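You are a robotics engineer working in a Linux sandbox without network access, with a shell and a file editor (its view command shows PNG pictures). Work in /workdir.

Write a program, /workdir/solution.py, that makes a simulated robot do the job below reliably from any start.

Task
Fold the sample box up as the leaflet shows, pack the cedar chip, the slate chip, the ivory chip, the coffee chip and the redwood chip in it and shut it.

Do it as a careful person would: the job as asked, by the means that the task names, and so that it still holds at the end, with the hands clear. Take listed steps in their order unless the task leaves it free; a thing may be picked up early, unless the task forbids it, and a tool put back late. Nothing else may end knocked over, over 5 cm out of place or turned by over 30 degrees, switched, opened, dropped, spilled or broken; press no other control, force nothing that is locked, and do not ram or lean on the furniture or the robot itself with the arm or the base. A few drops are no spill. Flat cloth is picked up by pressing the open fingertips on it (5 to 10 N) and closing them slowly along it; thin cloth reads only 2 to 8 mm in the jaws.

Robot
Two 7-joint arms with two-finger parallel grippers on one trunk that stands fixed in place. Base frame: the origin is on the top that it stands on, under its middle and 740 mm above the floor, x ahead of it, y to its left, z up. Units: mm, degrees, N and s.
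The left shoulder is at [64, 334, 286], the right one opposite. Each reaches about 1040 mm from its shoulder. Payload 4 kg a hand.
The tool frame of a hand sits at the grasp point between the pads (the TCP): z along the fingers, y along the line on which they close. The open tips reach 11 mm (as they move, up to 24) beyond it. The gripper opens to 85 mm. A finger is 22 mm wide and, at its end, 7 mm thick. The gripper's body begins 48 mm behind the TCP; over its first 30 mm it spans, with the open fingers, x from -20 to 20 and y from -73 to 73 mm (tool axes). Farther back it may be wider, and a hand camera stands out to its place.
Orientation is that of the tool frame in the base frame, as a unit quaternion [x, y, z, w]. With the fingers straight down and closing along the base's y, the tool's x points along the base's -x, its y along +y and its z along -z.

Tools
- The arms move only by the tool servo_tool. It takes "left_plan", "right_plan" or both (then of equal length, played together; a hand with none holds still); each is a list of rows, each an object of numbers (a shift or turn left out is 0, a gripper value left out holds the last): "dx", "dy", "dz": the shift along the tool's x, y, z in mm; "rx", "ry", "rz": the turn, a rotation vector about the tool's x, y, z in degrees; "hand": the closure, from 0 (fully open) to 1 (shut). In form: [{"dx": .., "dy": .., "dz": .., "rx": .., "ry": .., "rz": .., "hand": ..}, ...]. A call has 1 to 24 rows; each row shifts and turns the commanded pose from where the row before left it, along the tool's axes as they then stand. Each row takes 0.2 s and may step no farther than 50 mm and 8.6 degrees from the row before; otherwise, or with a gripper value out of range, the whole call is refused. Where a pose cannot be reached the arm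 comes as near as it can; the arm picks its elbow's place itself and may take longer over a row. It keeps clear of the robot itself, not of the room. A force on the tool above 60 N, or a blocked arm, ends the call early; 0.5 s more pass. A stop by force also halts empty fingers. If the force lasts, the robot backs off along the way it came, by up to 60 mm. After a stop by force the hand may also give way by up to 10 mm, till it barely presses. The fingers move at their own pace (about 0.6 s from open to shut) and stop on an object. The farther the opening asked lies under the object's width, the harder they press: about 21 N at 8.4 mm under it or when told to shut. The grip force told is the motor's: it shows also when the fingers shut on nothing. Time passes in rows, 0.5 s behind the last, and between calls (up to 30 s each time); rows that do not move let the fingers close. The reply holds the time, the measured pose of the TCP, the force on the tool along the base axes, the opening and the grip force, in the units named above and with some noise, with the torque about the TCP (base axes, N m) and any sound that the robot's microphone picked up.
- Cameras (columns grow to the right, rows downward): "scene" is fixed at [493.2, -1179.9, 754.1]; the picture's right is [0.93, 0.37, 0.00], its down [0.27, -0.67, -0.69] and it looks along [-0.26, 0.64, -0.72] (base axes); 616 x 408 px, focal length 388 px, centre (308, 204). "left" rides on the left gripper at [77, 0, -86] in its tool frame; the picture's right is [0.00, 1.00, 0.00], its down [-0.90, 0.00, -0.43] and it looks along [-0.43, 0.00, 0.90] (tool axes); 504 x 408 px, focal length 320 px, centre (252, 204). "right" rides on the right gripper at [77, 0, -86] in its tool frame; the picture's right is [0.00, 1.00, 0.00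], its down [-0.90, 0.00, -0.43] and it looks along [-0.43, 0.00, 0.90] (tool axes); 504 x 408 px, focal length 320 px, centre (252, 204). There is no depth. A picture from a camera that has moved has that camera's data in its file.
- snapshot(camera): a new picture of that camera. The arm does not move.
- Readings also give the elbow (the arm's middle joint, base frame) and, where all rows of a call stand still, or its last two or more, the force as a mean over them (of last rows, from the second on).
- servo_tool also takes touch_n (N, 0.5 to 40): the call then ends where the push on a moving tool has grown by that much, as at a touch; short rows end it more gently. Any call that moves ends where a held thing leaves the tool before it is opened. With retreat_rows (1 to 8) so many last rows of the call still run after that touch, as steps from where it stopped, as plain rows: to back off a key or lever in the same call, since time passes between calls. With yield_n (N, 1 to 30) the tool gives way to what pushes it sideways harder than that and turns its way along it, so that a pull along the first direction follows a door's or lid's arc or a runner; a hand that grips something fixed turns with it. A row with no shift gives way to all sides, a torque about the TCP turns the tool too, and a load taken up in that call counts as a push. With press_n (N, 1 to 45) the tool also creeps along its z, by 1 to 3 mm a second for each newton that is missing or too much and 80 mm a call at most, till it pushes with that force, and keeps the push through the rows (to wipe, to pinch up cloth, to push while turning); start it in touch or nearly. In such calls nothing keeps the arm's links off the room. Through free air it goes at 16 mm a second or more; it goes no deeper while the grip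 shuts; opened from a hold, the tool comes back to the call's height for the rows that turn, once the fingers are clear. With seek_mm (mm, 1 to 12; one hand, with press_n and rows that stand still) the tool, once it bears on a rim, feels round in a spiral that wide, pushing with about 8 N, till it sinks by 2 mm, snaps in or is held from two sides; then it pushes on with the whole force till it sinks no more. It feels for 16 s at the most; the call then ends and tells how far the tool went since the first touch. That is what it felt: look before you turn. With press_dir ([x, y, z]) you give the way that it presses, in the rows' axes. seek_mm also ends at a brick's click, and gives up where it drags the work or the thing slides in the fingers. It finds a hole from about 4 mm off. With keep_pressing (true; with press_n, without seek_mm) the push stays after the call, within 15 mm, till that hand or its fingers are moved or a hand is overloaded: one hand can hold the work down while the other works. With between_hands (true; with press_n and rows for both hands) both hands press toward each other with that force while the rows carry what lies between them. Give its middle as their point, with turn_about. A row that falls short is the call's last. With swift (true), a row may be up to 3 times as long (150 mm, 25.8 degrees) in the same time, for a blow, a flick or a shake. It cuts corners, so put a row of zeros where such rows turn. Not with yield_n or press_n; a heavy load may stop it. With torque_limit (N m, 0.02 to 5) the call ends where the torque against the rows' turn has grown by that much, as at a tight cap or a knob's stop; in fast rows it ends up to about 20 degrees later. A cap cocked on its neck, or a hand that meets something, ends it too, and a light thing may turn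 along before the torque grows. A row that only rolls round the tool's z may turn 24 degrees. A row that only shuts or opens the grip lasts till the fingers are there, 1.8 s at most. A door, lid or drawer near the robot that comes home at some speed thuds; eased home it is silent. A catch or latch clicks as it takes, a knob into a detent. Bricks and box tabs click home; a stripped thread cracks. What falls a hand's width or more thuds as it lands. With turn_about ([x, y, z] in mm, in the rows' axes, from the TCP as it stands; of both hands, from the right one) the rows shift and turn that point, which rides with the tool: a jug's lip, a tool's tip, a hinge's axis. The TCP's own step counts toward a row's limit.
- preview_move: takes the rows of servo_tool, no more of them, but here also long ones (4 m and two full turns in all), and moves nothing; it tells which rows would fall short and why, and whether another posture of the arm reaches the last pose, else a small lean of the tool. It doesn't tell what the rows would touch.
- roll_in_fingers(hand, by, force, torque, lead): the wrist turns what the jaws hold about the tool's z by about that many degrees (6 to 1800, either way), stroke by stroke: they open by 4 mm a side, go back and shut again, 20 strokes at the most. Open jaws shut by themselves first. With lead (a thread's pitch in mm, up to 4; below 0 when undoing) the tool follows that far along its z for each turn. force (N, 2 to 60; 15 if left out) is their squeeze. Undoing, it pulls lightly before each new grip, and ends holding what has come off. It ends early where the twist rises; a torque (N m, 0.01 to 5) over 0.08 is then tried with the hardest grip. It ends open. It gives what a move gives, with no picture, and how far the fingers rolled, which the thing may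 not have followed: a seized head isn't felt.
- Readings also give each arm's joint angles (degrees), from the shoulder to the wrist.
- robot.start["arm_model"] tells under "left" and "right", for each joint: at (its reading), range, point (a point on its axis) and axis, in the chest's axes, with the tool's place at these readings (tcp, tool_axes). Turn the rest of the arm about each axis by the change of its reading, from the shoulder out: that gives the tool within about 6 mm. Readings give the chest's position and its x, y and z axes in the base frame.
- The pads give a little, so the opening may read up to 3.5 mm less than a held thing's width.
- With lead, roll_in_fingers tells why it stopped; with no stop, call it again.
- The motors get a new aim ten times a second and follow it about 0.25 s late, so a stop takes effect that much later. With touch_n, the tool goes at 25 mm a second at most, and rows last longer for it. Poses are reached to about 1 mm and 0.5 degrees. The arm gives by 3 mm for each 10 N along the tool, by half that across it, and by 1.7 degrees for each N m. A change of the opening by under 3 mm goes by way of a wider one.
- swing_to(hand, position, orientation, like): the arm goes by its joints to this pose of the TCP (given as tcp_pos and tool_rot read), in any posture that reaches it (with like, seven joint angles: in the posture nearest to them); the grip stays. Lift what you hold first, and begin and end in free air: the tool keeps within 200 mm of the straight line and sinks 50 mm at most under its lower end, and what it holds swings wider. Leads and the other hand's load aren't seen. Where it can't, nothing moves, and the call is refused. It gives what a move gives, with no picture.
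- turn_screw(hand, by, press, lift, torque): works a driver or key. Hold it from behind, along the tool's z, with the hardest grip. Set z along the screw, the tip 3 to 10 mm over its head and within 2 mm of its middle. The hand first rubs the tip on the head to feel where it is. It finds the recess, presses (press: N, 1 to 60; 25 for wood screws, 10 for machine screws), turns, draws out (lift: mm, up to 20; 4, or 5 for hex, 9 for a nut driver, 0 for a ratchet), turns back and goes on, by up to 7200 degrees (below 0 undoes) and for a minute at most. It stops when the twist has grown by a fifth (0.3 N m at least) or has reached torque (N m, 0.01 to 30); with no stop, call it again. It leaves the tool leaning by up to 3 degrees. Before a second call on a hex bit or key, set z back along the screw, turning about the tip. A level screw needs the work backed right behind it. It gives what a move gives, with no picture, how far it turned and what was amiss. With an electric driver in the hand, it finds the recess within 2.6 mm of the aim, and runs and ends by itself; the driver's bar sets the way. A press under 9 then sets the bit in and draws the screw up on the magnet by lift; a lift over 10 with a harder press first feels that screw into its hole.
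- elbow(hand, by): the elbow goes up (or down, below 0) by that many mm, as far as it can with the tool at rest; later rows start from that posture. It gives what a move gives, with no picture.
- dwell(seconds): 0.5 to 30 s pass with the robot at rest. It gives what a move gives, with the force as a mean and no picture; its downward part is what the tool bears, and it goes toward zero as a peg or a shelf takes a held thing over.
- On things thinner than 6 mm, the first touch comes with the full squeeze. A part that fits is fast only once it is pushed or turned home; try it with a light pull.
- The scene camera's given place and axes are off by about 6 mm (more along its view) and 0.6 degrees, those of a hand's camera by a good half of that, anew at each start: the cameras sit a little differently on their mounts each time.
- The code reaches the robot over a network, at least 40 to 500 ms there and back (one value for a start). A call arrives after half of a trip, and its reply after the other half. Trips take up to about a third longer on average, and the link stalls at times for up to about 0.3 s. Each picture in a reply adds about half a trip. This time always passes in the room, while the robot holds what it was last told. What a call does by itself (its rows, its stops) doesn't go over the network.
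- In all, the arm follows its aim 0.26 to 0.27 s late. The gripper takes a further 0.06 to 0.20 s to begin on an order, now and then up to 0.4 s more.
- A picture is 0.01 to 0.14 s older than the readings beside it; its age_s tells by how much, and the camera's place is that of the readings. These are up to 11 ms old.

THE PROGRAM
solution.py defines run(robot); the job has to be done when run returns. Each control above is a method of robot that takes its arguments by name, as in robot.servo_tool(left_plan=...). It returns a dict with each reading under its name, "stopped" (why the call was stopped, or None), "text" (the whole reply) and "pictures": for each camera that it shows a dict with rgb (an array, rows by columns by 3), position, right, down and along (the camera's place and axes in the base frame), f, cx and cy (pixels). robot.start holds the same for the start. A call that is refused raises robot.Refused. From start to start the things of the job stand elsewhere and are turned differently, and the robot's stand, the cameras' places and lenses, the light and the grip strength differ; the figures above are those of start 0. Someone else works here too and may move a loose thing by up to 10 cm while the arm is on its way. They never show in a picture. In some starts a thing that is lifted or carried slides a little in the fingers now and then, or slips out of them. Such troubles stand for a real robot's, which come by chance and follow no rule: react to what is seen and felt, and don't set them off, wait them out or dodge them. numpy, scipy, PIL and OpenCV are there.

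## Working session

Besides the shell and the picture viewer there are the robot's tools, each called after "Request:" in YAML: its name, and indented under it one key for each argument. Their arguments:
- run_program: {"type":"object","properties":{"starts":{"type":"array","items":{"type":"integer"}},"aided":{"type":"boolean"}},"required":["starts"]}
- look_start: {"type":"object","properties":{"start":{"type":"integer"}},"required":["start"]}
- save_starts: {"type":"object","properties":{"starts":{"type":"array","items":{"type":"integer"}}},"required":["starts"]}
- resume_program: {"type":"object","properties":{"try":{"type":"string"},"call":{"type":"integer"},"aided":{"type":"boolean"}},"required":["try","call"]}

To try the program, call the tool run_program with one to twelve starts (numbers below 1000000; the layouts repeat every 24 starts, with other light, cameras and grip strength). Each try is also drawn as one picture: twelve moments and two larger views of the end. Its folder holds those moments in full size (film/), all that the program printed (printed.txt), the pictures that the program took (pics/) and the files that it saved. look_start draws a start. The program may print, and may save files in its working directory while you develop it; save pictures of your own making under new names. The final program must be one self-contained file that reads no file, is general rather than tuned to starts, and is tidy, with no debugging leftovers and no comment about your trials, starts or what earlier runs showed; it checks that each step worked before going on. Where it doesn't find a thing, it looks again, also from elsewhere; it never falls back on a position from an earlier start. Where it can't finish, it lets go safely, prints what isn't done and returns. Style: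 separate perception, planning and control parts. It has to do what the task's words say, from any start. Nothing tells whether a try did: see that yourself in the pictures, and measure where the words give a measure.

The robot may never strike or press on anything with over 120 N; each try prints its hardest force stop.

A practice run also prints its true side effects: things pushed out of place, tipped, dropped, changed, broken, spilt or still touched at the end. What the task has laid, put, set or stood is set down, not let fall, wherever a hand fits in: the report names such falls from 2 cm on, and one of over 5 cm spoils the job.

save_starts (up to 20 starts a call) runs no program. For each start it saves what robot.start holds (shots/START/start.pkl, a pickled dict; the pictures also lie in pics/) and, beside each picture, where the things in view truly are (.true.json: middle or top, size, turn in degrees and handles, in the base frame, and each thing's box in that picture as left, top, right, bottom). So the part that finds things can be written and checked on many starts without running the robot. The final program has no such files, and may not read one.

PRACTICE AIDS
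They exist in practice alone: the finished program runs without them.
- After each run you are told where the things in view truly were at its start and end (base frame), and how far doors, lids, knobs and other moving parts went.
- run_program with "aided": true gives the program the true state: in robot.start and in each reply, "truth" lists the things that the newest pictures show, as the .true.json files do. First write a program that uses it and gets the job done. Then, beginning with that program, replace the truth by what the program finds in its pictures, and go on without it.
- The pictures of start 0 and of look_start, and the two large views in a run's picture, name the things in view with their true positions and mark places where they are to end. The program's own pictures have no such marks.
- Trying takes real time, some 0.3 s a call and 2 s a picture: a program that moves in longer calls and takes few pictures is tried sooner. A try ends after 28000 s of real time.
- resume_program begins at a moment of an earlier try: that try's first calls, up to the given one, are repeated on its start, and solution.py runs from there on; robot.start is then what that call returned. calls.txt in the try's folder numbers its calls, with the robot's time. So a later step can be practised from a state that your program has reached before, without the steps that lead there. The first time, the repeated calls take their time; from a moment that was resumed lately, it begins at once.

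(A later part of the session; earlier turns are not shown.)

```bash
cd /workdir; for k in 1020 1022 1029 0 3 5 7 9; do echo "== $k"; awk '/pack_one/{f=1} f' runs/102_start$k/log.txt | grep -v "^    -> F\|pack_one\|SEE err\|slide\|TEXT heard" | cut -c1-230 | head -30; done
```

```text
== 1020
  [510] packed [-1.  37.6 12.5] 0 [2]
Trying a chip again: the fingers did not get the chip
  [534-536] seek [ 340.  -144.2    9.5] 1 missing 0 [0, 1, 1, 1] [array([317.2, -76.5,   9.5])]
  [536] recovered: missing 0 packed 1 ced[0,37,13]y-1t0 sla[-275,102,10]y-76t0 ivo[-163,-176,10]y46t0 cof[-302,-81,10]y46t0 red[-176,-19,10]y24t0
  [551] packed [-52.9 -17.3  12.5] 0 [1]
  [572] packed [ 51.5 -18.7  12.5] 0 [1]
  [591] packed [ 50.  -18.6  31.5] 0 [2]
  [614] packed [-55.2 -17.8  31.5] 0 [2]
[636] crease_lid lid ('r', [0, 1, 0]) ('l', [0, 20, 1])
[662] tuck lid ('r', [1, 0, 1]) ('l', [-1, 0, 1])
  [669] STOP stopped in row 4 (right hand): the held thing left the tool; the commanded pose is now the measured one [[94.1, 34.6, 9.7, 104.3, 26.0, 28.6, 17.9], [-17.4, 25.5, 1.0, 124.1, -18.6, 50.7, 66.8]]
[681] close_lid lid ('l', [0, 0, -1])
== 1022
  [456] packed [ 1.  36.7 12.5] 0 [2]
  [473] packed [-51.  -17.3  12.5] 0 [2]
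  [489] packed [ 53.6 -15.   12.5] 2 [2]
  [504] packed [ 54.2 -19.6  31.5] 0 [7]
  [520] packed [-52.7 -17.3  31.5] 0 [1]
[536] crease_lid lid ('r', [0, 1, 0]) ('l', [0, 20, 1])
[560] tuck lid ('l', [1, 0, -1]) ('r', [-1, 0, 1])
[581] close_lid lid ('r', [0, 0, 1])
== 1029
  [504] packed [-0.7 37.8 12.5] 0 [2]
  [526] packed [-53.2 -14.9  12.5] 0 [1]
  [547] packed [ 54.2 -19.2  12.5] 0 [2]
  [574] packed [ 54.4 -18.8  31.5] 2 [6]
  [594] packed [-53.9 -14.4  31.5] 0 [2]
[618] crease_lid lid ('r', [0, 1, 0]) ('l', [0, 20, -1])
[647] tuck lid ('r', [1, 0, 1]) ('l', [-1, 10, -1])
[667] close_lid lid ('l', [0, -10, -1])
== 0
  [515] packed [ 2.  37.2 12.5] 0 [2]
  [534] packed [-54.5 -20.3  12.5] 0 [2]
  [552] DROP over [ 53.5 -26.3 134.7] ced[54,-17,13]y11t0 sla[1,38,13]y-0t0 ivo[-185,242,10]y-55t0 cof[-53,-19,13]y1t0 red[-312,232,10]y-68t0
Trying a chip again: injected drop
  [563-568] seek [ 367.6 -617.7    0. ] 1 missing 0 [1, 1, 2] [array([ 373.6, -609.9,   12.5])]
[568] set_aside [ 373.6 -609.9   12.5] 
  [590] recovered: missing 0 packed 2 ced[7,-301,10]y84t0 sla[2,42,13]y3t0 ivo[-185,241,10]y-55t0 cof[-52,-20,13]y1t0 red[-311,231,10]y-68t0
Trying a chip again: the chip is not to be seen where it was
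  [611-615] seek [ 214.4 -851.4    9.5] 1 missing 0 [1, 1, 1] [array([ 215.5, -849.8,    9.5])]
  [615] recovered: missing 0 packed 2 ced[7,-300,10]y84t0 sla[2,42,13]y3t0 ivo[-185,241,10]y-55t0 cof[-52,-20,13]y1t0 red[-312,231,10]y-68t0
  [635] packed [ 55.3 -19.5  12.5] 0 [1]
  [653] DROP wall [ 37.4  56.7 151. ] ced[54,-20,13]y1t0 sla[1,42,13]y3t0 ivo[-186,241,10]y-55t0 cof[-53,-20,13]y1t0 red[36,72,25]y19t29
Trying a chip again: injected drop
  [664-666] seek [ 386.4 -535.3    0. ] 1 missing 0 [1, 14] [array([ 393.9, -514.3,   12.5])]
[666] set_aside [ 393.9 -514.3   12.5] 
A chip was not taken off the card: a finger came down on something beside the chip
  [677] recovered: missing 1 packed 3 ced[55,-20,13]y1t0 sla[2,42,13]y4t0 ivo[-193,237,10]y-54t0 cof[-53,-20,13]y1t0 red[36,71,25]y19t29
  [680-682] seek [ 393.9 -514.3   12.5] 1 missing 0 [1, 13] [array([ 396.7, -520.2,   12.5])]
[682] set_aside [ 396.7 -520.2   12.5] 
A chip was not taken off the card: the chip is not to be seen where it was
  [692] recovered: missing 1 packed 3 ced[55,-20,13]y1t0 sla[2,42,13]y4t0 ivo[-193,237,10]y-54t0 cof[-53,-20,13]y1t0 red[36,71,25]y19t29
  [711] packed [ 53.1 -17.8  31.5] 2 [2]
Trying a chip again: it is not to be found
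  [722-727] seek [ 388.3 -449.8    0. ] 1 missing 0 [13] [array([ 396.1, -522.5,   12.5])]
[727] set_aside [ 396.1 -522.5   12.5] 
A chip was not taken off the card: a finger came down on something beside the chip
  [738] recovered: missing 1 packed 4 ced[55,-20,13]y0t0 sla[1,41,13]y3t0 ivo[52,-19,32]y0t0 cof[-52,-20,13]y1t0 red[36,71,25]y18t28
Trying a chip again: it is not to be found
  [749-751] seek [ 396.1 -522.5   12.5] 1 missing 0 [13] [array([ 401.7, -516. ,   12.5])]
[751] set_aside [ 401.7 -516.    12.5] 
== 3
  [487] DROP wall [ 31.4  75.2 131.3] ced[3,359,10]y-61t0 sla[22,77,20]y19t12 ivo[-90,475,10]y-14t0 cof[-279,426,10]y62t0 red[-116,356,10]y67t0
Trying a chip again: injected drop
  [496-498] seek [ 301.2 -554.2    0. ] 1 missing 0 [1, 2, 1, 1, 9] [array([ 291.5, -545.7,   12.5])]
[498] set_aside [ 291.5 -545.7   12.5] 
  [519] recovered: missing 0 packed 0 ced[4,361,10]y-61t0 sla[56,494,10]y6t0 ivo[-89,477,10]y-14t0 cof[-278,428,10]y62t0 red[-116,358,10]y67t0
  [537] packed [-0.2 39.5 12.5] 0 [2]
  [561] packed [-52.4 -16.4  12.5] -2 [1]
  [584] DROP lid [  0.7 268.1 203.2] ced[-2,39,13]y-0t0 sla[-53,-17,13]y-0t0 ivo[-89,477,10]y-14t0 cof[999,1084,-730]y-26t180 red[-116,358,10]y67t0
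Trying a chip again: injected drop
  [591-657] seek [ 291.4 -360.6    0. ] 17 missing 1 [1, 1] []
  [667-733] seek [ 291.4 -360.6    0. ] 16 missing 1 [1, 1] []
  [733] recovered: missing 1 packed 2 ced[-2,41,13]y0t0 sla[-53,-16,13]y0t0 ivo[-530,195,10]y46t0 cof[-514,1441,-730]y34t180 red[-440,113,10]y-53t0
  [741] STOP stopped in row 7 (right hand): the held thing left the tool; the commanded pose is now the measured one [[65.3, 17.6, 1.8, 79.7, -9.0, 94.9, 146.7], [-12.5, 21.3, 5.3, 127.0, -6.7, 54.0, 5.7]]
Trying a chip again: the move of the right hand ended early: stopped in row 7 (right hand): the held thing left the tool; the commanded pose is now the measured one
  [756-818] seek [ 262.1 -366.5    0. ] 15 missing 1 [1, 1] [array([ 204.8, -282. ,    9.5])]
  [830-879] seek [ 262.1 -366.5    0. ] 14 missing 1 [1, 1] []
  [879] recovered: missing 1 packed 2 ced[-2,39,13]y-1t0 sla[-53,-18,13]y-1t0 ivo[134,706,10]y-34t0 cof[1362,915,-730]y-46t180 red[82,576,10]y33t0
  [909] packed [ 55.  -15.5  12.5] 2 [1]
  [939] packed [ 51.6 -16.4  31.5] 0 [1]
Trying a chip again: it is not to be found
  [951-1003] seek [ 275.7 -648.     0. ] 14 missing 1 [] []
  [1016-1066] seek [ 275.7 -648.     0. ] 12 missing 1 [] []
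  [1066] recovered: missing 1 packed 4 ced[-1,42,13]y1t0 sla[-52,-16,13]y1t0 ivo[52,-11,32]y2t0 cof[-1155,1202,-730]y56t180 red[56,-12,13]y2t0
Trying a chip again: it is not to be found
  [1075-1135] seek [ 352.2 -853.4    0. ] 14 missing 1 [] []
  [1144-1206] seek [ 352.2 -853.4    0. ] 17 missing 1 [] []
  [1206] recovered: missing 1 packed 4 ced[-1,41,13]y-0t0 sla[-53,-16,13]y-0t0 ivo[53,-13,32]y1t0 cof[-697,1329,-730]y46t180 red[56,-13,13]y1t0
Trying a chip again: it is not to be found
  [1214-1272] seek [ 350.3 -588.4    0. ] 17 missing 1 [] []
  [1280-1337] seek [ 350.3 -588.4    0. ] 14 missing 1 [] []
== 5
  [478] DROP wall [ 14.9  91.  149.3] ced[11,96,19]y56t12 sla[-129,456,10]y72t0 ivo[-175,244,10]y54t0 cof[-311,294,10]y-33t0 red[-238,382,10]y-16t0
Trying a chip again: injected drop
  [487-490] seek [ 255.9 -464.     0. ] 1 missing 0 [1, 1, 1, 1, 4] [array([ 257.2, -456.5,   16.1])]
[490] set_aside [ 257.2 -456.5   16.1] 
  [516] recovered: missing 0 packed 0 ced[-407,184,10]y90t0 sla[-128,457,10]y72t0 ivo[-175,245,10]y54t0 cof[-310,296,10]y-33t0 red[-237,383,10]y-16t0
  [533] packed [ 1.3 44.8 12.5] -4 [1]
  [559] DROP lid [-33.8 157.4 204.9] ced[-34,162,13]y-0t0 sla[0,48,23]y-4t15 ivo[-176,244,10]y54t0 cof[-312,294,10]y-33t0 red[-239,382,10]y-16t0
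Trying a chip again: injected drop
  [563] SEE unsure ['right', 'scene']
  [567-569] seek [ 246.9 -382.5    0. ] 1 missing 0 [1, 1, 1, 2] [array([ 250.4, -379.4,   12.5])]
[569] set_aside [ 250.4 -379.4   12.5] 
  [588] recovered: missing 0 packed 1 ced[-121,481,10]y30t0 sla[1,45,13]y-4t0 ivo[-175,245,10]y54t0 cof[-310,295,10]y-33t0 red[-237,383,10]y-16t0
  [612] packed [-53.7 -18.4  12.5] 0 [1]
  [635] packed [ 52.3 -16.7  12.5] 0 [1]
  [662] packed [ 52.3 -18.4  31.5] 0 [2]
  [680] DROP over [-44.2 -20.1 131.5] ced[-53,-21,13]y1t0 sla[1,43,13]y-4t0 ivo[51,-20,32]y-0t0 cof[52,-18,13]y-0t0 red[-51,-32,32]y-0t0
Trying a chip again: injected drop
  [688-764] seek [ 149.7 -530.9    0. ] 19 missing 1 [] []
  [774-838] seek [ 149.7 -530.9    0. ] 15 missing 1 [] []
A chip that fell over the box shows nowhere else; it is taken to lie among the others.
  [838] recovered: missing 0 packed 5 ced[-53,-19,13]y-0t0 sla[1,44,13]y-5t0 ivo[52,-19,32]y-0t0 cof[52,-17,13]y-0t0 red[-51,-31,32]y-1t0
[856] crease_lid lid ('r', [0, -1, 0]) ('l', [0, 30, -1])
[888] tuck lid ('r', [1, 0, 1]) ('l', [-1, -30, -1])
  [895] STOP stopped in row 3 (right hand): the held thing left the tool; the commanded pose is now the measured one [[66.2, 55.5, -9.9, 69.0, -28.5, 28.0, -81.6], [-57.2, 37.0, -5.0, 100.0, -4.0, 65.8, 75.4]]
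[905] close_lid lid ('r', [0, 10, -1])
== 7
  [485] DROP over [ -0.8  25.7 136.4] ced[-216,294,10]y-77t0 sla[-257,214,10]y46t0 ivo[-223,461,10]y-57t0 cof[-1,35,13]y1t0 red[-345,307,10]y11t0
Trying a chip again: injected drop
  [494-497] seek [ 184.4 -523.1    0. ] 1 missing 0 [1, 1, 2, 1, 1] [array([ 192.2, -516.1,   12.5])]
[497] set_aside [ 192.2 -516.1   12.5] 
  [514] recovered: missing 0 packed 0 ced[-215,295,10]y-77t0 sla[-257,215,10]y46t0 ivo[-223,462,10]y-57t0 cof[39,-305,10]y42t0 red[-345,308,10]y11t0
  [536] packed [ 0.9 35.8 12.5] 2 [1]
  [548] STOP stopped in row 7 (right hand): the held thing left the tool; the commanded pose is now the measured one [[29.0, 31.1, -1.3, 77.1, 0.5, 71.8, -0.6], [21.8, 33.3, -0.4, 103.1, -16.2, 69.0, -19.5]]
Trying a chip again: the move of the right hand ended early: stopped in row 7 (right hand): the held thing left the tool; the commanded pose is now the measured one
  [558-563] seek [ 328.3 -132.2    0. ] 1 missing 0 [1, 1, 1, 1] [array([310.2, -75.8,   9.5])]
  [563] recovered: missing 0 packed 1 ced[-216,295,10]y-77t0 sla[0,36,13]y1t0 ivo[-205,444,10]y81t180 cof[39,-305,10]y42t0 red[-345,308,10]y11t0
Trying a chip again: the fingers did not get the chip
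  [577-582] seek [310.2 -75.8   9.5] 1 missing 0 [1, 1, 1, 2] [array([ 244.2, -109.2,    9.5])]
  [582] recovered: missing 0 packed 1 ced[-216,295,10]y-77t0 sla[0,36,13]y1t0 ivo[-233,376,10]y81t180 cof[39,-305,10]y42t0 red[-345,308,10]y11t0
  [604] packed [-50.8 -16.   12.5] 0 [2]
  [616] DROP lid [ 25.5 199.  201.8] ced[-216,295,10]y-77t0 sla[0,35,13]y1t0 ivo[-52,-18,13]y-0t180 cof[25,213,17]y-6t1 red[-346,308,10]y11t0
Trying a chip again: injected drop
  [623-625] seek [ 319.1 -411.8    0. ] 1 missing 0 [1, 1, 5] [array([ 329. , -402. ,   12.5])]
[625] set_aside [ 329.  -402.    12.5] 
  [644] recovered: missing 0 packed 2 ced[-216,295,10]y-77t0 sla[0,36,13]y1t0 ivo[-52,-17,13]y-0t180 cof[-180,454,10]y-78t0 red[-346,308,10]y11t0
  [663] packed [ 53.6 -17.5  12.5] 0 [2]
  [685] packed [ 53.  -17.5  31.5] 0 [1]
  [702] DROP wall [-29.2  95.8 128.4] ced[54,-18,32]y-0t0 sla[1,34,13]y1t0 ivo[-51,-17,13]y-0t180 cof[52,-18,13]y-0t0 red[0,116,16]y57t5
Trying a chip again: injected drop
  [706-713] seek [ 208.6 -451.9    0. ] 1 missing 0 [4] [array([ 244.3, -455.5,   12.5])]
[713] set_aside [ 244.3 -455.5   12.5] 
  [733] recovered: missing 0 packed 4 ced[53,-17,32]y-0t0 sla[0,35,13]y1t0 ivo[-51,-17,13]y-0t180 cof[52,-17,13]y-0t0 red[-301,283,10]y-18t0
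  [752] packed [-49.1 -14.5  31.5] 0 [2]
[771] crease_lid lid ('r', [0, 1, 0]) ('l', [0, 30, 1])
[799] tuck lid ('r', [1, 0, 1]) ('l', [-1, 10, -1])
[820] close_lid lid ('l', [0, 0, -1])
== 9
  [584] packed [-0.9 38.6 12.5] 0 [1]
Trying a chip again: the chip is not to be seen where it was
  [605-607] seek [ 52.5 148.    9.5] 1 missing 0 [1, 2, 8, 1] [array([ 52. , 148.2,   9.5])]
  [607] recovered: missing 0 packed 1 ced[-1,39,13]y1t0 sla[-209,337,10]y-14t0 ivo[-320,675,10]y-49t0 cof[-313,382,10]y-49t0 red[-128,420,10]y74t0
  [632] packed [-51.7 -17.   12.5] 0 [1]
Trying a chip again: a finger came down on something beside the chip
  [652-658] seek [  96.5 -205.5    9.5] 1 missing 0 [1, 8, 1] [array([ 165. , -225.8,    9.5])]
  [658] recovered: missing 0 packed 2 ced[-1,39,13]y1t0 sla[-138,329,10]y-17t0 ivo[-52,-17,13]y1t0 cof[-314,382,10]y-49t0 red[-128,420,10]y74t0
  [673] DROP over [ 54.  -27.3 134.3] ced[0,39,13]y1t0 sla[-138,329,10]y-17t0 ivo[-52,-17,13]y1t0 cof[-314,382,10]y-49t0 red[54,-17,13]y-0t0
Trying a chip again: injected drop
  [683-685] seek [ 287.3 -610.7    0. ] 1 missing 0 [8, 1, 1] [array([ 289.3, -600.7,   12.5])]
[685] set_aside [ 289.3 -600.7   12.5] 
A chip was not taken off the card: there is no place to set a chip aside
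  [685] packed [ 54.3 -17.   12.5] 177 [1]
  [688] recovered: missing 0 packed 3 ced[0,39,13]y1t0 sla[-138,329,10]y-17t0 ivo[-52,-17,13]y1t0 cof[-314,381,10]y-49t0 red[54,-18,13]y-0t0
  [704] DROP frac [ 79.3  76.  221.1] ced[-2,39,13]y-0t0 sla[-6,69,32]y21t180 ivo[-52,-17,13]y1t0 cof[-314,381,10]y-49t0 red[54,-18,13]y-0t0
Trying a chip again: injected drop
  [713-772] seek [ 331.5 -513.9    0. ] 17 missing 1 [8] []
  [785-837] seek [ 331.5 -513.9    0. ] 14 missing 1 [8] []
A chip that fell over the box shows nowhere else; it is taken to lie among the others.
  [837] recovered: missing 0 packed 4 ced[-3,39,13]y1t0 sla[-9,69,32]y21t180 ivo[-55,-18,13]y1t0 cof[-634,-245,10]y31t0 red[51,-17,13]y-0t0
  [860] DROP lid [-46.4 245.4 207.9] ced[-3,39,13]y1t0 sla[-8,68,32]y21t180 ivo[-55,-18,13]y1t0 cof[-47,245,11]y45t2 red[51,-17,13]y-0t0
Trying a chip again: injected drop
  [872-874] seek [ 488.1 -732.7    0. ] 1 missing 0 [2] [array([ 486.9, -733. ,   12.5])]
[874] set_aside [ 486.9 -733.    12.5] 
  [892] recovered: missing 0 packed 4 ced[-2,38,13]y1t0 sla[-7,67,32]y21t180 ivo[-53,-18,13]y1t0 cof[-448,116,10]y-29t0 red[53,-17,13]y-0t0
  [909] packed [56.1 33.  31.5] -3 [17]
[935] crease_lid lid ('r', [0, 1, 0]) ('l', [0, 20, 1])
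[963] tuck lid ('r', [1, 0, 1]) ('l', [-1, -30, -1])
  [975] box shifted [-46.4 -17.4] -0
```

```bash
cd /workdir && for k in 11 14 17 19; do echo "== $k"; awk '/pack_one/{f=1} f' runs/102_start$k/log.txt | grep -v "^    -> F\|pack_one\|slide\|TEXT heard" | cut -c1-200 | head -28; done; echo; tail -12 runs/102_start9/log.txt | cut -c1-200; grep -h -B6 "STOP.*left the tool" runs/102_start{3,7}/log.txt | cut -c1-150 | tail -22
```

```text
== 11
  [525] packed [-1.  39.1 12.5] 0 [2]
  [556] DROP lid [  5.3 184.8 203.5] ced[-1,42,23]y0t13 sla[-200,252,10]y-55t0 ivo[-179,85,10]y-33t0 cof[4,180,13]y-10t0 red[-243,1,10]y73t0
Trying a chip again: injected drop
  [561] SEE unsure ['left', 'scene']
  [568] SEE unsure ['left', 'left', 'scene']
  [578] SEE err [-2.2  6.3] -1.5 {'bw': (-1, 14)}
  [578-581] seek [ 375.8 -248.2    0. ] 1 missing 0 [1, 7, 1, 3] [array([ 372.3, -248.1,   12.5])]
[581] set_aside [ 372.3 -248.1   12.5] 
  [599] recovered: missing 0 packed 1 ced[1,38,13]y0t0 sla[-198,251,10]y-55t0 ivo[-177,84,10]y-33t0 cof[-282,148,10]y-20t0 red[-241,0,10]y73t0
  [615] packed [-54.  -16.9  12.5] 0 [2]
Trying a chip again: the chip is not to be seen where it was
  [641-644] seek [ 168.8 -205.8    9.5] 1 missing 0 [1, 7, 2] [array([ 168. , -205. ,    9.5])]
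  [644] recovered: missing 0 packed 2 ced[1,39,13]y0t0 sla[-273,169,10]y-35t0 ivo[-196,19,10]y-13t0 cof[-52,-17,13]y0t0 red[-227,-82,10]y-87t0
  [656] DROP over [ 51.9  -6.8 137.3] ced[0,39,13]y-1t0 sla[-273,169,10]y-35t0 ivo[66,-12,13]y5t0 cof[-52,-17,13]y0t0 red[-227,-82,10]y-87t0
Trying a chip again: injected drop
  [663-666] seek [ 269.6 -434.2    0. ] 1 missing 0 [1, 7, 1] [array([ 273. , -448.7,   12.5])]
[666] set_aside [ 273.  -448.7   12.5] 
A chip was not taken off the card: there is no place to set a chip aside
  [666] packed [ 66.2 -11.1  12.5] -174 [1]
  [670] recovered: missing 0 packed 3 ced[0,40,13]y-1t0 sla[-273,169,10]y-35t0 ivo[66,-12,13]y5t0 cof[-52,-16,13]y0t0 red[-227,-81,10]y-87t0
  [691] packed [53.7 -9.8 31.5] 0 [1]
  [706] DROP wall [-85.6   9.4 144.4] ced[-1,38,13]y-1t0 sla[53,-11,32]y0t0 ivo[66,-13,13]y5t0 cof[-52,-18,13]y0t0 red[-64,44,23]y1t18
Trying a chip again: injected drop
  [717-728] seek [ 216.8 -306.4    0. ] 3 missing 0 [15] [array([ 266.4, -313. ,   12.5])]
[728] set_aside [ 266.4 -313.    12.5] 
A chip was not taken off the card: a finger came down on something beside the chip
  [739] recovered: missing 1 packed 4 ced[0,39,13]y-1t0 sla[54,-10,32]y0t0 ivo[66,-12,13]y5t0 cof[-52,-19,13]y1t0 red[-64,41,23]y1t19
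Trying a chip again: it is not to be found
== 14
  [480] DROP wall [138.4 107.6 121.1] ced[140,283,10]y47t0 sla[87,495,10]y-46t0 ivo[300,242,10]y41t0 cof[119,96,32]y-63t75 red[196,369,10]y68t0
Trying a chip again: injected drop
  [493-563] seek [520.5 -89.8   0. ] 19 missing 1 [1, 1, 1, 10] []
  [574-645] seek [520.5 -89.8   0. ] 16 missing 1 [1, 1, 1, 10] []
  [645] recovered: missing 1 packed 0 ced[403,135,10]y8t0 sla[498,332,10]y-85t0 ivo[499,1,10]y2t0 cof[127,96,30]y-63t75 red[501,165,10]y29t0
  [668] packed [-0.9 35.8 12.5] 0 [1]
  [687] DROP over [-52.8 -14.9 133.9] ced[-52,-20,13]y-4t0 sla[499,333,10]y-85t0 ivo[-1,37,13]y1t0 cof[129,96,30]y-62t75 red[501,166,10]y29t0
Trying a chip again: injected drop
  [694-747] seek [ 756.4 -338.8    0. ] 17 missing 1 [1, 1, 5] [array([ 756. , -337.5,   12.5])]
  [747-801] seek [ 756.4 -338.8    0. ] 17 missing 1 [1, 1, 5] []
A chip that fell over the box shows nowhere else; it is taken to lie among the others.
[801] set_aside [ 756.  -337.5   12.5] 
A chip was not taken off the card: a finger came down on something beside the chip
  [817] recovered: missing 1 packed 2 ced[-52,-22,13]y-5t0 sla[499,330,10]y-86t0 ivo[-1,35,13]y0t0 cof[129,95,30]y-63t75 red[501,164,10]y28t0
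  [820-874] seek [ 756.  -337.5   12.5] 16 missing 1 [1, 1] []
  [883-949] seek [ 756.  -337.5   12.5] 21 missing 1 [1, 1] []
  [949] recovered: missing 1 packed 2 ced[-53,-21,13]y-4t0 sla[213,357,10]y-75t0 ivo[-1,35,13]y1t0 cof[125,87,30]y-29t90 red[245,193,10]y39t0
  [967] packed [ 53.4 -21.7  12.5] 0 [1]
  [981] packed [ 52.4 -21.3  31.5] 0 [1]
Trying a chip again: it is not to be found
  [988-994] seek [ 434.7 -216.4    0. ] 1 missing 0 [67] [array([584. , -37.6,  12.5])]
[994] set_aside [584.  -37.6  12.5] 
A chip was not taken off the card: the chip is not to be seen where it was
  [1011] recovered: missing 1 packed 4 ced[-53,-20,13]y-4t0 sla[52,-22,13]y-0t0 ivo[-1,36,13]y1t0 cof[125,88,30]y-29t90 red[52,-21,32]y-0t0
Trying a chip again: it is not to be found
  [1019-1081] seek [584.  -37.6  12.5] 18 missing 1 [] []
  [1090-1149] seek [584.  -37.6  12.5] 18 missing 1 [] []
  [1149] recovered: missing 1 packed 4 ced[-53,-21,13]y-4t0 sla[52,-23,13]y-0t0 ivo[-2,36,13]y1t0 cof[332,49,23]y-28t90 red[52,-21,32]y-0t0
== 17
  [484] DROP over [ -0.   44.2 135.7] ced[366,-87,10]y66t0 sla[403,-241,10]y-2t0 ivo[443,46,10]y-33t0 cof[522,-136,10]y4t0 red[0,37,13]y-2t0
Trying a chip again: injected drop
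  [492-495] seek [112.1 621.1   0. ] 1 missing 0 [1, 1, 1, 2, 1] [array([107. , 617.5,  12.5])]
[495] set_aside [107.  617.5  12.5] 
  [517] recovered: missing 0 packed 0 ced[369,-86,10]y67t0 sla[408,-239,10]y-1t0 ivo[446,48,10]y-32t0 cof[526,-134,10]y5t0 red[545,-12,10]y-52t0
  [537] packed [ 0.1 36.3 12.5] 4 [2]
  [557] packed [-52.5 -26.4  12.5] 4 [2]
  [567] STOP stopped in row 11 (left hand): the held thing left the tool; the commanded pose is now the measured one [[9.3, 19.8, 12.3, 128.3, -16.7, 51.3, -5.3], [27.4, 19.0, -3.6, 96.2, 1.3, 65.0, -
Trying a chip again: the move of the left hand ended early: stopped in row 11 (left hand): the held thing left the tool; the commanded pose is now the measured one
  [577-581] seek [279.9 279.7   0. ] 1 missing 0 [1, 1, 1] [array([230.2, 152.2,   9.5])]
  [581] recovered: missing 0 packed 2 ced[369,-86,10]y67t0 sla[408,-239,10]y-1t0 ivo[-50,-29,13]y6t0 cof[482,-26,10]y25t0 red[2,34,13]y5t0
  [607] packed [ 52.  -18.4  12.5] 3 [2]
  [628] DROP lid [-29.2 195.2 205.9] ced[-28,181,14]y8t1 sla[408,-240,10]y-1t0 ivo[-49,-30,13]y6t0 cof[53,-20,13]y4t0 red[3,34,13]y5t0
Trying a chip again: injected drop
  [636-638] seek [240.7 709.3   0. ] 1 missing 0 [1, 2] [array([227.7, 704.3,  12.5])]
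[638] set_aside [227.7 704.3  12.5] 
  [665] SEE err [3.3 2.3] 0.2 {}
  [665] recovered: missing 0 packed 3 ced[565,151,10]y68t0 sla[408,-242,10]y-1t0 ivo[-49,-32,13]y6t0 cof[53,-23,13]y4t0 red[2,31,13]y5t0
Trying a chip again: the chip is not to be seen where it was
  [681-685] seek [429.2 142.    9.5] 1 missing 0 [1, 2] [array([429.5, 142.8,   9.5])]
  [685] recovered: missing 0 packed 3 ced[564,153,10]y68t0 sla[406,-239,10]y-1t0 ivo[-51,-28,13]y6t0 cof[51,-19,13]y4t0 red[1,35,13]y5t0
  [708] packed [ 50.6 -17.8  31.5] 2 [1]
  [734] packed [-53.7 -27.5  31.5] 0 [2]
[749] crease_lid lid ('l', [0, -1, 0]) ('r', [10, 20, -1])
Trying the lid again: there is no place on the table for this step
Trying the lid again: there is no place on the table for this step
Trying the lid again: there is no place on the table for this step
Trying the lid again: there is no place on the table for this step
== 19
  [510] DROP lid [ 46.9 168.  202.1] ced[-161,287,10]y-9t0 sla[44,162,13]y13t0 ivo[-408,273,10]y-72t0 cof[-272,328,10]y61t0 red[-335,162,10]y-35t0
Trying a chip again: injected drop
  [513] SEE unsure ['right', 'scene']
  [516] SEE unsure ['right', 'right', 'scene']
  [519] SEE unsure ['right', 'right', 'right', 'scene']
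  [522] SEE unsure ['right', 'right', 'right', 'right', 'scene']
[522] FAIL ; raise Trouble('injected drop')
                                                                                   ^^^^^^^^^^^^^^^^^^^^^^^^^^^^^^
<run_path>.Trouble: injected drop

During handling of the above exception, another exception occurred:

Traceback (most recent call last):
  File "solution.py", line 2773, in guarded
    try: f(); say('DONE')
         ~^^
  File "solution.py", line 2716, in do
    for f in s.stages().values(): f()
                                  ~^^
  File "solution.py", line 2613, in pack
    self.inspect()
    ~~~~~~~~~~~~^^
  File "solution.py", line 2150, in inspect
    raise Trouble("the box is not to be seen")
<run_path>.Trouble: the box is not to be seen


    try: f(); say('DONE')
         ~^^
  File "solution.py", line 2716, in do
    for f in s.stages().values(): f()
                                  ~^^
  File "solution.py", line 2439, in shut
    self.crease(("lid",), lambda shape, _: closing_lid(shape), self.close_lid, None)
    ~~~~~~~~~~~^^^^^^^^^^^^^^^^^^^^^^^^^^^^^^^^^^^^^^^^^^^^^^^^^^^^^^^^^^^^^^^^^^^^^
  File "solution.py", line 2458, in crease
    raise Trouble(f"the {panel} is not folded: {trouble}")
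<run_path>.Trouble: the lid is not folded: there is no place on the table for this step

    -> F 1 3 G34 | fw89 wt83 iw96 bw22 lid-2 lf95 rs90 rfe90 rbe84 rlw60 ls90 lfe90 lbe86 llw60
  [667-733] seek [ 291.4 -360.6    0. ] 16 missing 1 [1, 1] []
  [733] recovered: missing 1 packed 2 ced[-2,41,13]y0t0 sla[-53,-16,13]y0t0 ivo[-530,195,10]y46t0 cof[-514,1441,-730]y34t180 red[-440,113,10]y-53t0
[733] pack_one
  [741] STOP stopped in row 7 (right hand): the held thing left the tool; the commanded pose is now the measured one [[65.3, 17.6, 1.8, 79.7, -9.0, 94
--
    -> F 0 1 G23 | fw29 rs90 rfe85 rbe-29 ls79 lfe85 lbe-18
[255] square left side ('r', [0, -24, 1])
    -> F 0 1 G23 | fw28 rs90 rfe85 rbe-29 ls89 lfe85 lbe-18
[257] slide ('r', [0, -24, 1]) [ 264.1 -383.   178.4]
    -> F 1 1 G23 | fw28 rs90 rfe85 rbe-29 ls89 lfe85 lbe-18
[277] roll inner wall ('l', [-25, 0, 1, 12]) ('r', [-25, 68, 280, 24, 1])
  [284] STOP stopped in row 3 (left hand): the held thing left the tool; the commanded pose is now the measured one [[71.7, 65.8, 4.8, 40.6, -4.6, 74.
  [285] STOP stopped in row 4 (left hand): the held thing left the tool; the commanded pose is now the measured one [[71.4, 66.6, 4.3, 43.5, -4.3, 70.
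--
    -> F 1 1 G28 | fw90 wt80 iw99 bw23 lf94 rs90 rfe90 rbe84 rlw52 ls90 lfe90 lbe85 llw60
  [514] recovered: missing 0 packed 0 ced[-215,295,10]y-77t0 sla[-257,215,10]y46t0 ivo[-223,462,10]y-57t0 cof[39,-305,10]y42t0 red[-345,308,10]y11t0
[514] pack_one
  [536] packed [ 0.9 35.8 12.5] 2 [1]
    -> F 1 2 G28 | fw90 wt80 iw99 bw23 lf94 rs90 rfe90 rbe84 rlw52 ls90 lfe90 lbe85 llw60
[536] pack_one
  [548] STOP stopped in row 7 (right hand): the held thing left the tool; the commanded pose is now the measured one [[29.0, 31.1, -1.3, 77.1, 0.5, 71
```

```bash
cd /workdir && awk '/DROP lid/{f=1} f' runs/102_start17/log.txt | cut -c1-170 | grep -v "packed\|seek" | head -30; for k in 5 7 9 11; do echo == $k; grep -B1 -A1 "crease_lid" runs/102_start$k/log.txt | cut -c1-150; done; sed -n 130,325p src/b_see.py
```

```text
  [628] DROP lid [-29.2 195.2 205.9] ced[-28,181,14]y8t1 sla[408,-240,10]y-1t0 ivo[-49,-30,13]y6t0 cof[53,-20,13]y4t0 red[3,34,13]y5t0
Trying a chip again: injected drop
[638] set_aside [227.7 704.3  12.5] 
    -> F 1 1 G29 | fw90 wt80 iw99 bw7 lid-3 lf93 rs90 rfe90 rbe88 rlw59 ls90 lfe90 lbe86 llw60
  [665] SEE err [3.3 2.3] 0.2 {}
[665] pack_one
Trying a chip again: the chip is not to be seen where it was
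[685] pack_one
    -> F 2 1 G29 | fw90 wt80 iw99 bw7 lid-3 lf93 rs90 rfe90 rbe88 rlw59 ls90 lfe90 lbe86 llw60
[708] pack_one
    -> F 2 1 G29 | fw90 wt80 iw99 bw7 lid-3 lf93 rs90 rfe90 rbe88 rlw59 ls90 lfe90 lbe86 llw60
[734] slide ('l', [0, -24, 1]) [152.4 525.5  12.4]
    -> F 2 1 G24 | fw90 wt80 iw99 bw7 lid-3 lf93 rs90 rfe90 rbe88 rlw59 ls90 lfe90 lbe86 llw60
[749] crease_lid lid ('l', [0, -1, 0]) ('r', [10, 20, -1])
    -> F 17 8 G24 | fw90 wt81 iw98 bw7 lid25 lf94 rs90 rfe90 rbe88 rlw59 ls90 lfe90 lbe86 llw60
Trying the lid again: there is no place on the table for this step
Trying the lid again: there is no place on the table for this step
Trying the lid again: there is no place on the table for this step
Trying the lid again: there is no place on the table for this step
Trying the lid again: there is no place on the table for this step
[777] FAIL  step

During handling of the above exception, another exception occurred:

Traceback (most recent call last):
  File "solution.py", line 2773, in guarded
    try: f(); say('DONE')
         ~^^
  File "solution.py", line 2716, in do
    for f in s.stages().values(): f()
== 5
    -> F 1 6 G17 | fw90 wt80 iw99 bw16 lf93 rs90 rfe90 rbe82 rlw59 ls90 lfe90 lbe87 llw60
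[856] crease_lid lid ('r', [0, -1, 0]) ('l', [0, 30, -1])
    -> F 3 4 G18 | fw90 wt80 iw98 bw45 lid18 lf94 rs89 rfe90 rbe82 rlw59 ls90 lfe90 lbe88 llw60
== 7
    -> F 1 2 G23 | fw90 wt80 iw99 bw7 lf94 rs90 rfe90 rbe84 rlw51 ls90 lfe90 lbe85 llw60
[771] crease_lid lid ('r', [0, 1, 0]) ('l', [0, 30, 1])
  [781] SEE err [-0.1 -0.5] -0.7 {'bw': (45, 90)}
== 9
    -> F 1 1 G28 | fw90 wt80 iw99 bw8 lid-3 lf95 rs90 rfe90 rbe83 rlw60 ls90 lfe90 lbe90 llw60
[935] crease_lid lid ('r', [0, 1, 0]) ('l', [0, 20, 1])
    -> F 10 15 G27 | fw90 wt80 iw98 bw9 lid13 lf95 rs89 rfe90 rbe84 rlw60 ls90 lfe90 lbe90 llw60
== 11
    depths = []
    for panel in NET:
        rot, shift = box.placement(panel)
        start, way = (position - shift) @ rot, rays @ rot
        depth = (CARD / 2 - start[2]) / np.where(abs(way[:, 2]) < 1e-6, 1e-6, way[:, 2])
        depths.append(np.where((depth > 0) & covers(panel, start[:2] + depth[:, None] * way[:, :2], 0.5), depth, np.inf))
    depths = np.array(depths)
    return depths.min(0), np.where(np.isfinite(depths.min(0)), depths.argmin(0), -1)


class Edges:
    """The card's edges that a view should show, and the colour steps found across them."""

    def __init__(self, box, view, also_hidden=False):
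        position = view.place()[0]
        flat, panels, normals, uvs, depths, faces = [], [], [], [], [], []
        for number, (panel, (points, outward)) in enumerate(RIMS.items()):
            (low, depth), (high, _) = (view.project(box.point(level(points, z), panel)) for z in (0, CARD))
            along = view.project(box.point(level(points + outward[:, ::-1] * [1, -1]), panel))[0] - low
            normal = unit(along[:, ::-1] * [1, -1])
            normal *= np.sign(dot(normal, view.project(box.point(level(points + outward), panel))[0] - low))[:, None]
            upper = dot(high - low, normal) > 0
            flat.append(level(points) + np.outer(upper, UP * CARD))
            uvs.append(np.where(upper[:, None], high, low))
            panels.append(np.full(len(points), number)), normals.append(normal), depths.append(depth)
            faces.append(box.placement(panel)[0][:, 2])
        flat, panels, normals, uvs, depths = map(np.concatenate, (flat, panels, normals, uvs, depths))
        self.flat, self.panels, self.view = flat, panels, view
        keep = depths > 30 if also_hidden else view.shows(self.points(box), 7)
        keep &= unit(self.points(box) - position)[:, 2] < -0.25 + (box.angles["back wall"] > 10)
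        outer, faces = np.ones(len(flat), bool), np.array(faces)
        for pixels in (2.0, 4.5):
            depth, behind = first_hits(box, position, view.rays(uvs + normals * pixels))
            alike = abs(dot(faces[behind], faces[panels])) > 0.9
            keep &= (behind < 0) | ((depth > depths - 8) & ~(alike & (depth < depths + 20)))
            outer &= behind < 0
        self.flat, self.panels, self.outer = flat[keep], panels[keep], outer[keep]
        self.uv, self.normals, self.pixel = uvs[keep], normals[keep], depths[keep] / view.focal

    def points(self, box):
        rots, shifts = (np.array(part) for part in zip(*map(box.placement, NET)))
        return np.einsum("nij,nj->ni", rots[self.panels], self.flat) + shifts[self.panels]

    def steps(self, offsets):
        """How clearly (1 is a clear edge) the picture steps at these pixel offsets from each edge."""
        at = self.uv[:, None] + offsets[..., None] * self.normals[:, None]
        step = sampled(self.view.colours, at - self.normals[:, None]) - sampled(self.view.colours, at + self.normals[:, None])
        return np.where(self.outer[:, None], step @ CARD_TINT / 0.16, np.linalg.norm(step, axis=-1) / 0.25)

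    def evidence(self, slack=2.0):
        """For each edge point, from -0.5 where the picture shows no edge to 0.5 where it does."""
        offsets = np.outer(0.6 + slack / self.pixel, np.linspace(-1, 1, 5))
        return np.clip(self.steps(offsets).max(1, initial=0), 0, 1) - 0.5

    def weights(self):
        """How much each edge point counts; points that fall together in the picture count once."""
        return np.where(self.outer, 1.0, 1.4) / (cdist(self.uv, self.uv) < np.maximum(5.5 / self.pixel, 3.5)[:, None]).sum(1)

    def matches(self, reach):
        """Pixel offset of the likeliest step within `reach` mm of each edge, and its weight."""
        span = 1.5 + reach / self.pixel
        grid = np.linspace(-1, 1, 21)
        steps = self.steps(np.outer(span, grid))
        peak = np.clip((np.tanh(steps / 1.5) * (1 - 0.35 * grid ** 2)).argmax(1), 1, 19)
        before, top, after = (steps[np.arange(len(peak)), peak + k] for k in (-1, 0, 1))
        fine = np.clip(0.5 * (after - before) / np.maximum(2 * top - before - after, 1e-3), -1, 1)
        weight = np.clip(top, 0, 1) ** 2 * (top > 0.3) * np.where(self.outer, 1.0, 0.15)
        return span * (grid[peak] + 0.1 * fine), weight


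def fit_box(box, views, doubts=None, cameras=(), reaches=(12, 8, 5, 3, 2, 1.5), ignored=()):
    """The place and the angles near those of the box that fit the pictures best.

    `doubts` tells for some creases by how much their angles may be off; `ignored` panels do not count.
    The mounts of the named cameras are fitted along, in place.
    """
    mounts, creases = views[0].mounts, list(doubts or ())
    spread = np.r_[30, 30, 10, [doubts[name] for name in creases], [v for camera in cameras for v in MOUNT_PLAY[camera]]]
    prior = np.r_[box.origin[:2], box.yaw, [box.angles[name] for name in creases], np.zeros(6 * len(cameras))]
    state = np.concatenate([prior[:3 + len(creases)], *(mounts[camera] for camera in cameras)])

    def box_of(state):
        return Box(state[:2], state[2], box.angles | dict(zip(creases, state[3:])), box.rests_on)

    for reach in reaches:
        now = box_of(state)
        nudged = [box_of(state + 0.01 * row) for row in np.eye(len(state))[:3 + len(creases)]]
        normal, pull = np.diag(spread ** -2.0), (prior - state) / spread ** 2
        for view in views:
            edges = Edges(now, view)
            offset, weight = edges.matches(reach)
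            slopes = np.zeros((len(offset), len(state)))
            for k, moved in enumerate(nudged):
                slopes[:, k] = dot(view.project(edges.points(moved))[0] - edges.uv, edges.normals) / 0.01
            for k in range(6 * (view.camera in cameras)):
                uv = view.project(edges.points(now), mounts[view.camera] + 0.01 * np.eye(6)[k])[0]
                slopes[:, 3 + len(creases) + 6 * cameras.index(view.camera) + k] = dot(uv - edges.uv, edges.normals) / 0.01
            weight = weight * ~np.isin(list(NET), ignored)[edges.panels]
            weight = weight / (1 + (offset / (0.7 + 0.5 * reach / edges.pixel)) ** 2) / (1 + edges.pixel ** -2)
            normal, pull = normal + slopes.T @ (slopes * weight[:, None]), pull + slopes.T @ (offset * weight)
        state = state + np.linalg.solve(normal, pull)
        for camera, mount in zip(cameras, state[3 + len(creases):].reshape(-1, 6)):
            mounts[camera] = mount
    return box_of(state)


MOUNT_PLAY = {"scene": [6, 6, 10, 0.6, 0.6, 0.6], "left": [3, 3, 5, 0.35, 0.35, 0.35], "right": [3, 3, 5, 0.35, 0.35, 0.35]}


def agreement(box, views, slack=2.0, least=25):
    """The share of the box's expected outline that the pictures show; 0 if fewer than `least` points are in view."""
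    found = np.concatenate([edges.evidence(slack)[edges.outer] for edges in (Edges(box, view) for view in views)])
    return found.mean() + 0.5 if len(found) >= least else 0.0


def support(box, views, slack=2.0):
    return sum(edges.evidence(slack) @ edges.weights() for edges in (Edges(box, view) for view in views))


def shifted_box(box, views, ignored):
    """The box shifted by some 4 to 14 mm, to where most of its edges fall on steps in the pictures."""
    shifts = lattice((-10, -10), (10, 10), 2).reshape(-1, 2)
    shifts, scores = shifts[np.linalg.norm(shifts, axis=1) > 3], 0.0
    for view in views:
        edges = Edges(box, view)
        uv = view.project(edges.points(box)[:, None] + level(shifts))[0]
        steps = edges.steps(dot(uv - edges.uv[:, None], edges.normals[:, None]))
        scores = scores + (edges.weights() * ~np.isin(list(NET), ignored)[edges.panels]) @ np.clip(steps, 0, 1)
    return box.moved(*box.origin[:2] + shifts[scores.argmax()], box.yaw)


def crease_trials(panel):
    """The angles to try for a crease; where a long panel hangs on a wall, the wall's are tried along."""
    if panel == "inner wall":
        return [{"front wall": wall, "wall top": min(0.57 * bend, 81), panel: bend - min(0.57 * bend, 81)}
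                for wall in np.arange(0, 91, 7.5) for bend in np.arange(0, 181, 10)]
    if panel == "lid":
        return [{"back wall": wall, panel: bend} for wall in range(0, 91, 15) for bend in np.arange(0, 91, 2.5)]
    _, at, out, _ = NET[panel]
    reach = max(((NET[member][3] - at[:2]) @ out[:2]).max() for member in family(panel))
    return [{panel: angle} for angle in np.arange(-45 if "ear" in panel else 0, 112, np.degrees(4.5 / reach))]


def loose_creases(box):
    """The creases that have been folded and can still spring; the rolled front wall locks those round it."""
    locked = [*limb("front wall"), *SIDES, "left front ear", "right front ear"] if box.angles["inner wall"] > 85 else []
    return [panel for panel in NET if box.angles[panel] != 0 and panel not in locked]


def measure_box(box, views, creases):
    """The box fitted near where it was, with the named creases tried through their whole range."""
    doubts = {"back wall": 1.5} | dict.fromkeys(loose_creases(box), 2.5) | dict.fromkeys(creases, 10.0)
    unknown = [member for panel in creases for member in family(panel)]
    expected, place, wide = box.angles, box.origin, fit_box(box, views, doubts, ignored=unknown)
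    fits = [wide] + [fit_box(near, views, doubts, reaches=(2.5, 2, 1.5), ignored=unknown)
                     for near in (box, shifted_box(wide, views, unknown))]
    box = max(fits, key=lambda fit: support(fit, views, 0.3) - 0.5 * min(np.linalg.norm(fit.origin - place), 8))
    for panel in creases:
        trials = [box] + [box.folded(angles) for angles in crease_trials(panel)]
        box = max(trials, key=lambda trial: support(trial, views, 2.5) - min(abs(trial.angles[panel] - expected[panel]) / 20, 1.5))
    return fit_box(box, views, doubts, reaches=(6, 4, 3, 2, 1.5)) if creases else box


def search_box(box, views):
    """Fits of the box, folded as it is, at the places round its last one where its outline stands out."""
    spots, fits = lattice(box.origin[:2] - 160, box.origin[:2] + 160, 20).reshape(-1, 2), []
    for view in views:
        edges = Edges(box, view, also_hidden=True)
        outline = np.flatnonzero(edges.outer)[::3]
        across = edges.normals[outline] @ view.place()[1][:, :2].T
        inner, outer = (box.local(edges.points(box)[outline] + reach * across) for reach in (-12, 12))
        if len(outline) and view.shows(level(spots), 0, robot=False).any():
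            guesses = search([view], [cardness(view)], inner, outer, spots, 0.15, box.yaw + np.arange(-60, 61, 6), 2)
            fits += [measure_box(box.moved(*guess[1:]), views, ()) for guess in guesses]
    return fits


def track_box(box, views, creases):
    """The box as the pictures show it, and the share of its outline that bears this out."""
    best = measure_box(box, views, creases)
    if agreement(best, views) < 0.86:
        far = max([best] + search_box(box, views), key=lambda fit: support(fit, views) + 3 * (fit is best))
        if far is not best:
            best = measure_box(far.folded(box.angles), views, creases)
    flat = [panel for panel in NET if box.angles[panel] == 0 and (panel not in creases or abs(best.angles[panel]) < 5)]
    return best.folded(dict.fromkeys(flat, 0.0)), agreement(best, views)


# ---- the room ------------------------------------------------------------------------

LEAFLET_SIZE, LEAFLET_LEAN, LEAFLET_DEPTH = (420.0, 305.0), 30.0, 193.0
CLUTTER_HEIGHT = 160.0


def table_colour(views, box):
    """The colour of the table next to the flat blank, in views of one camera."""
```

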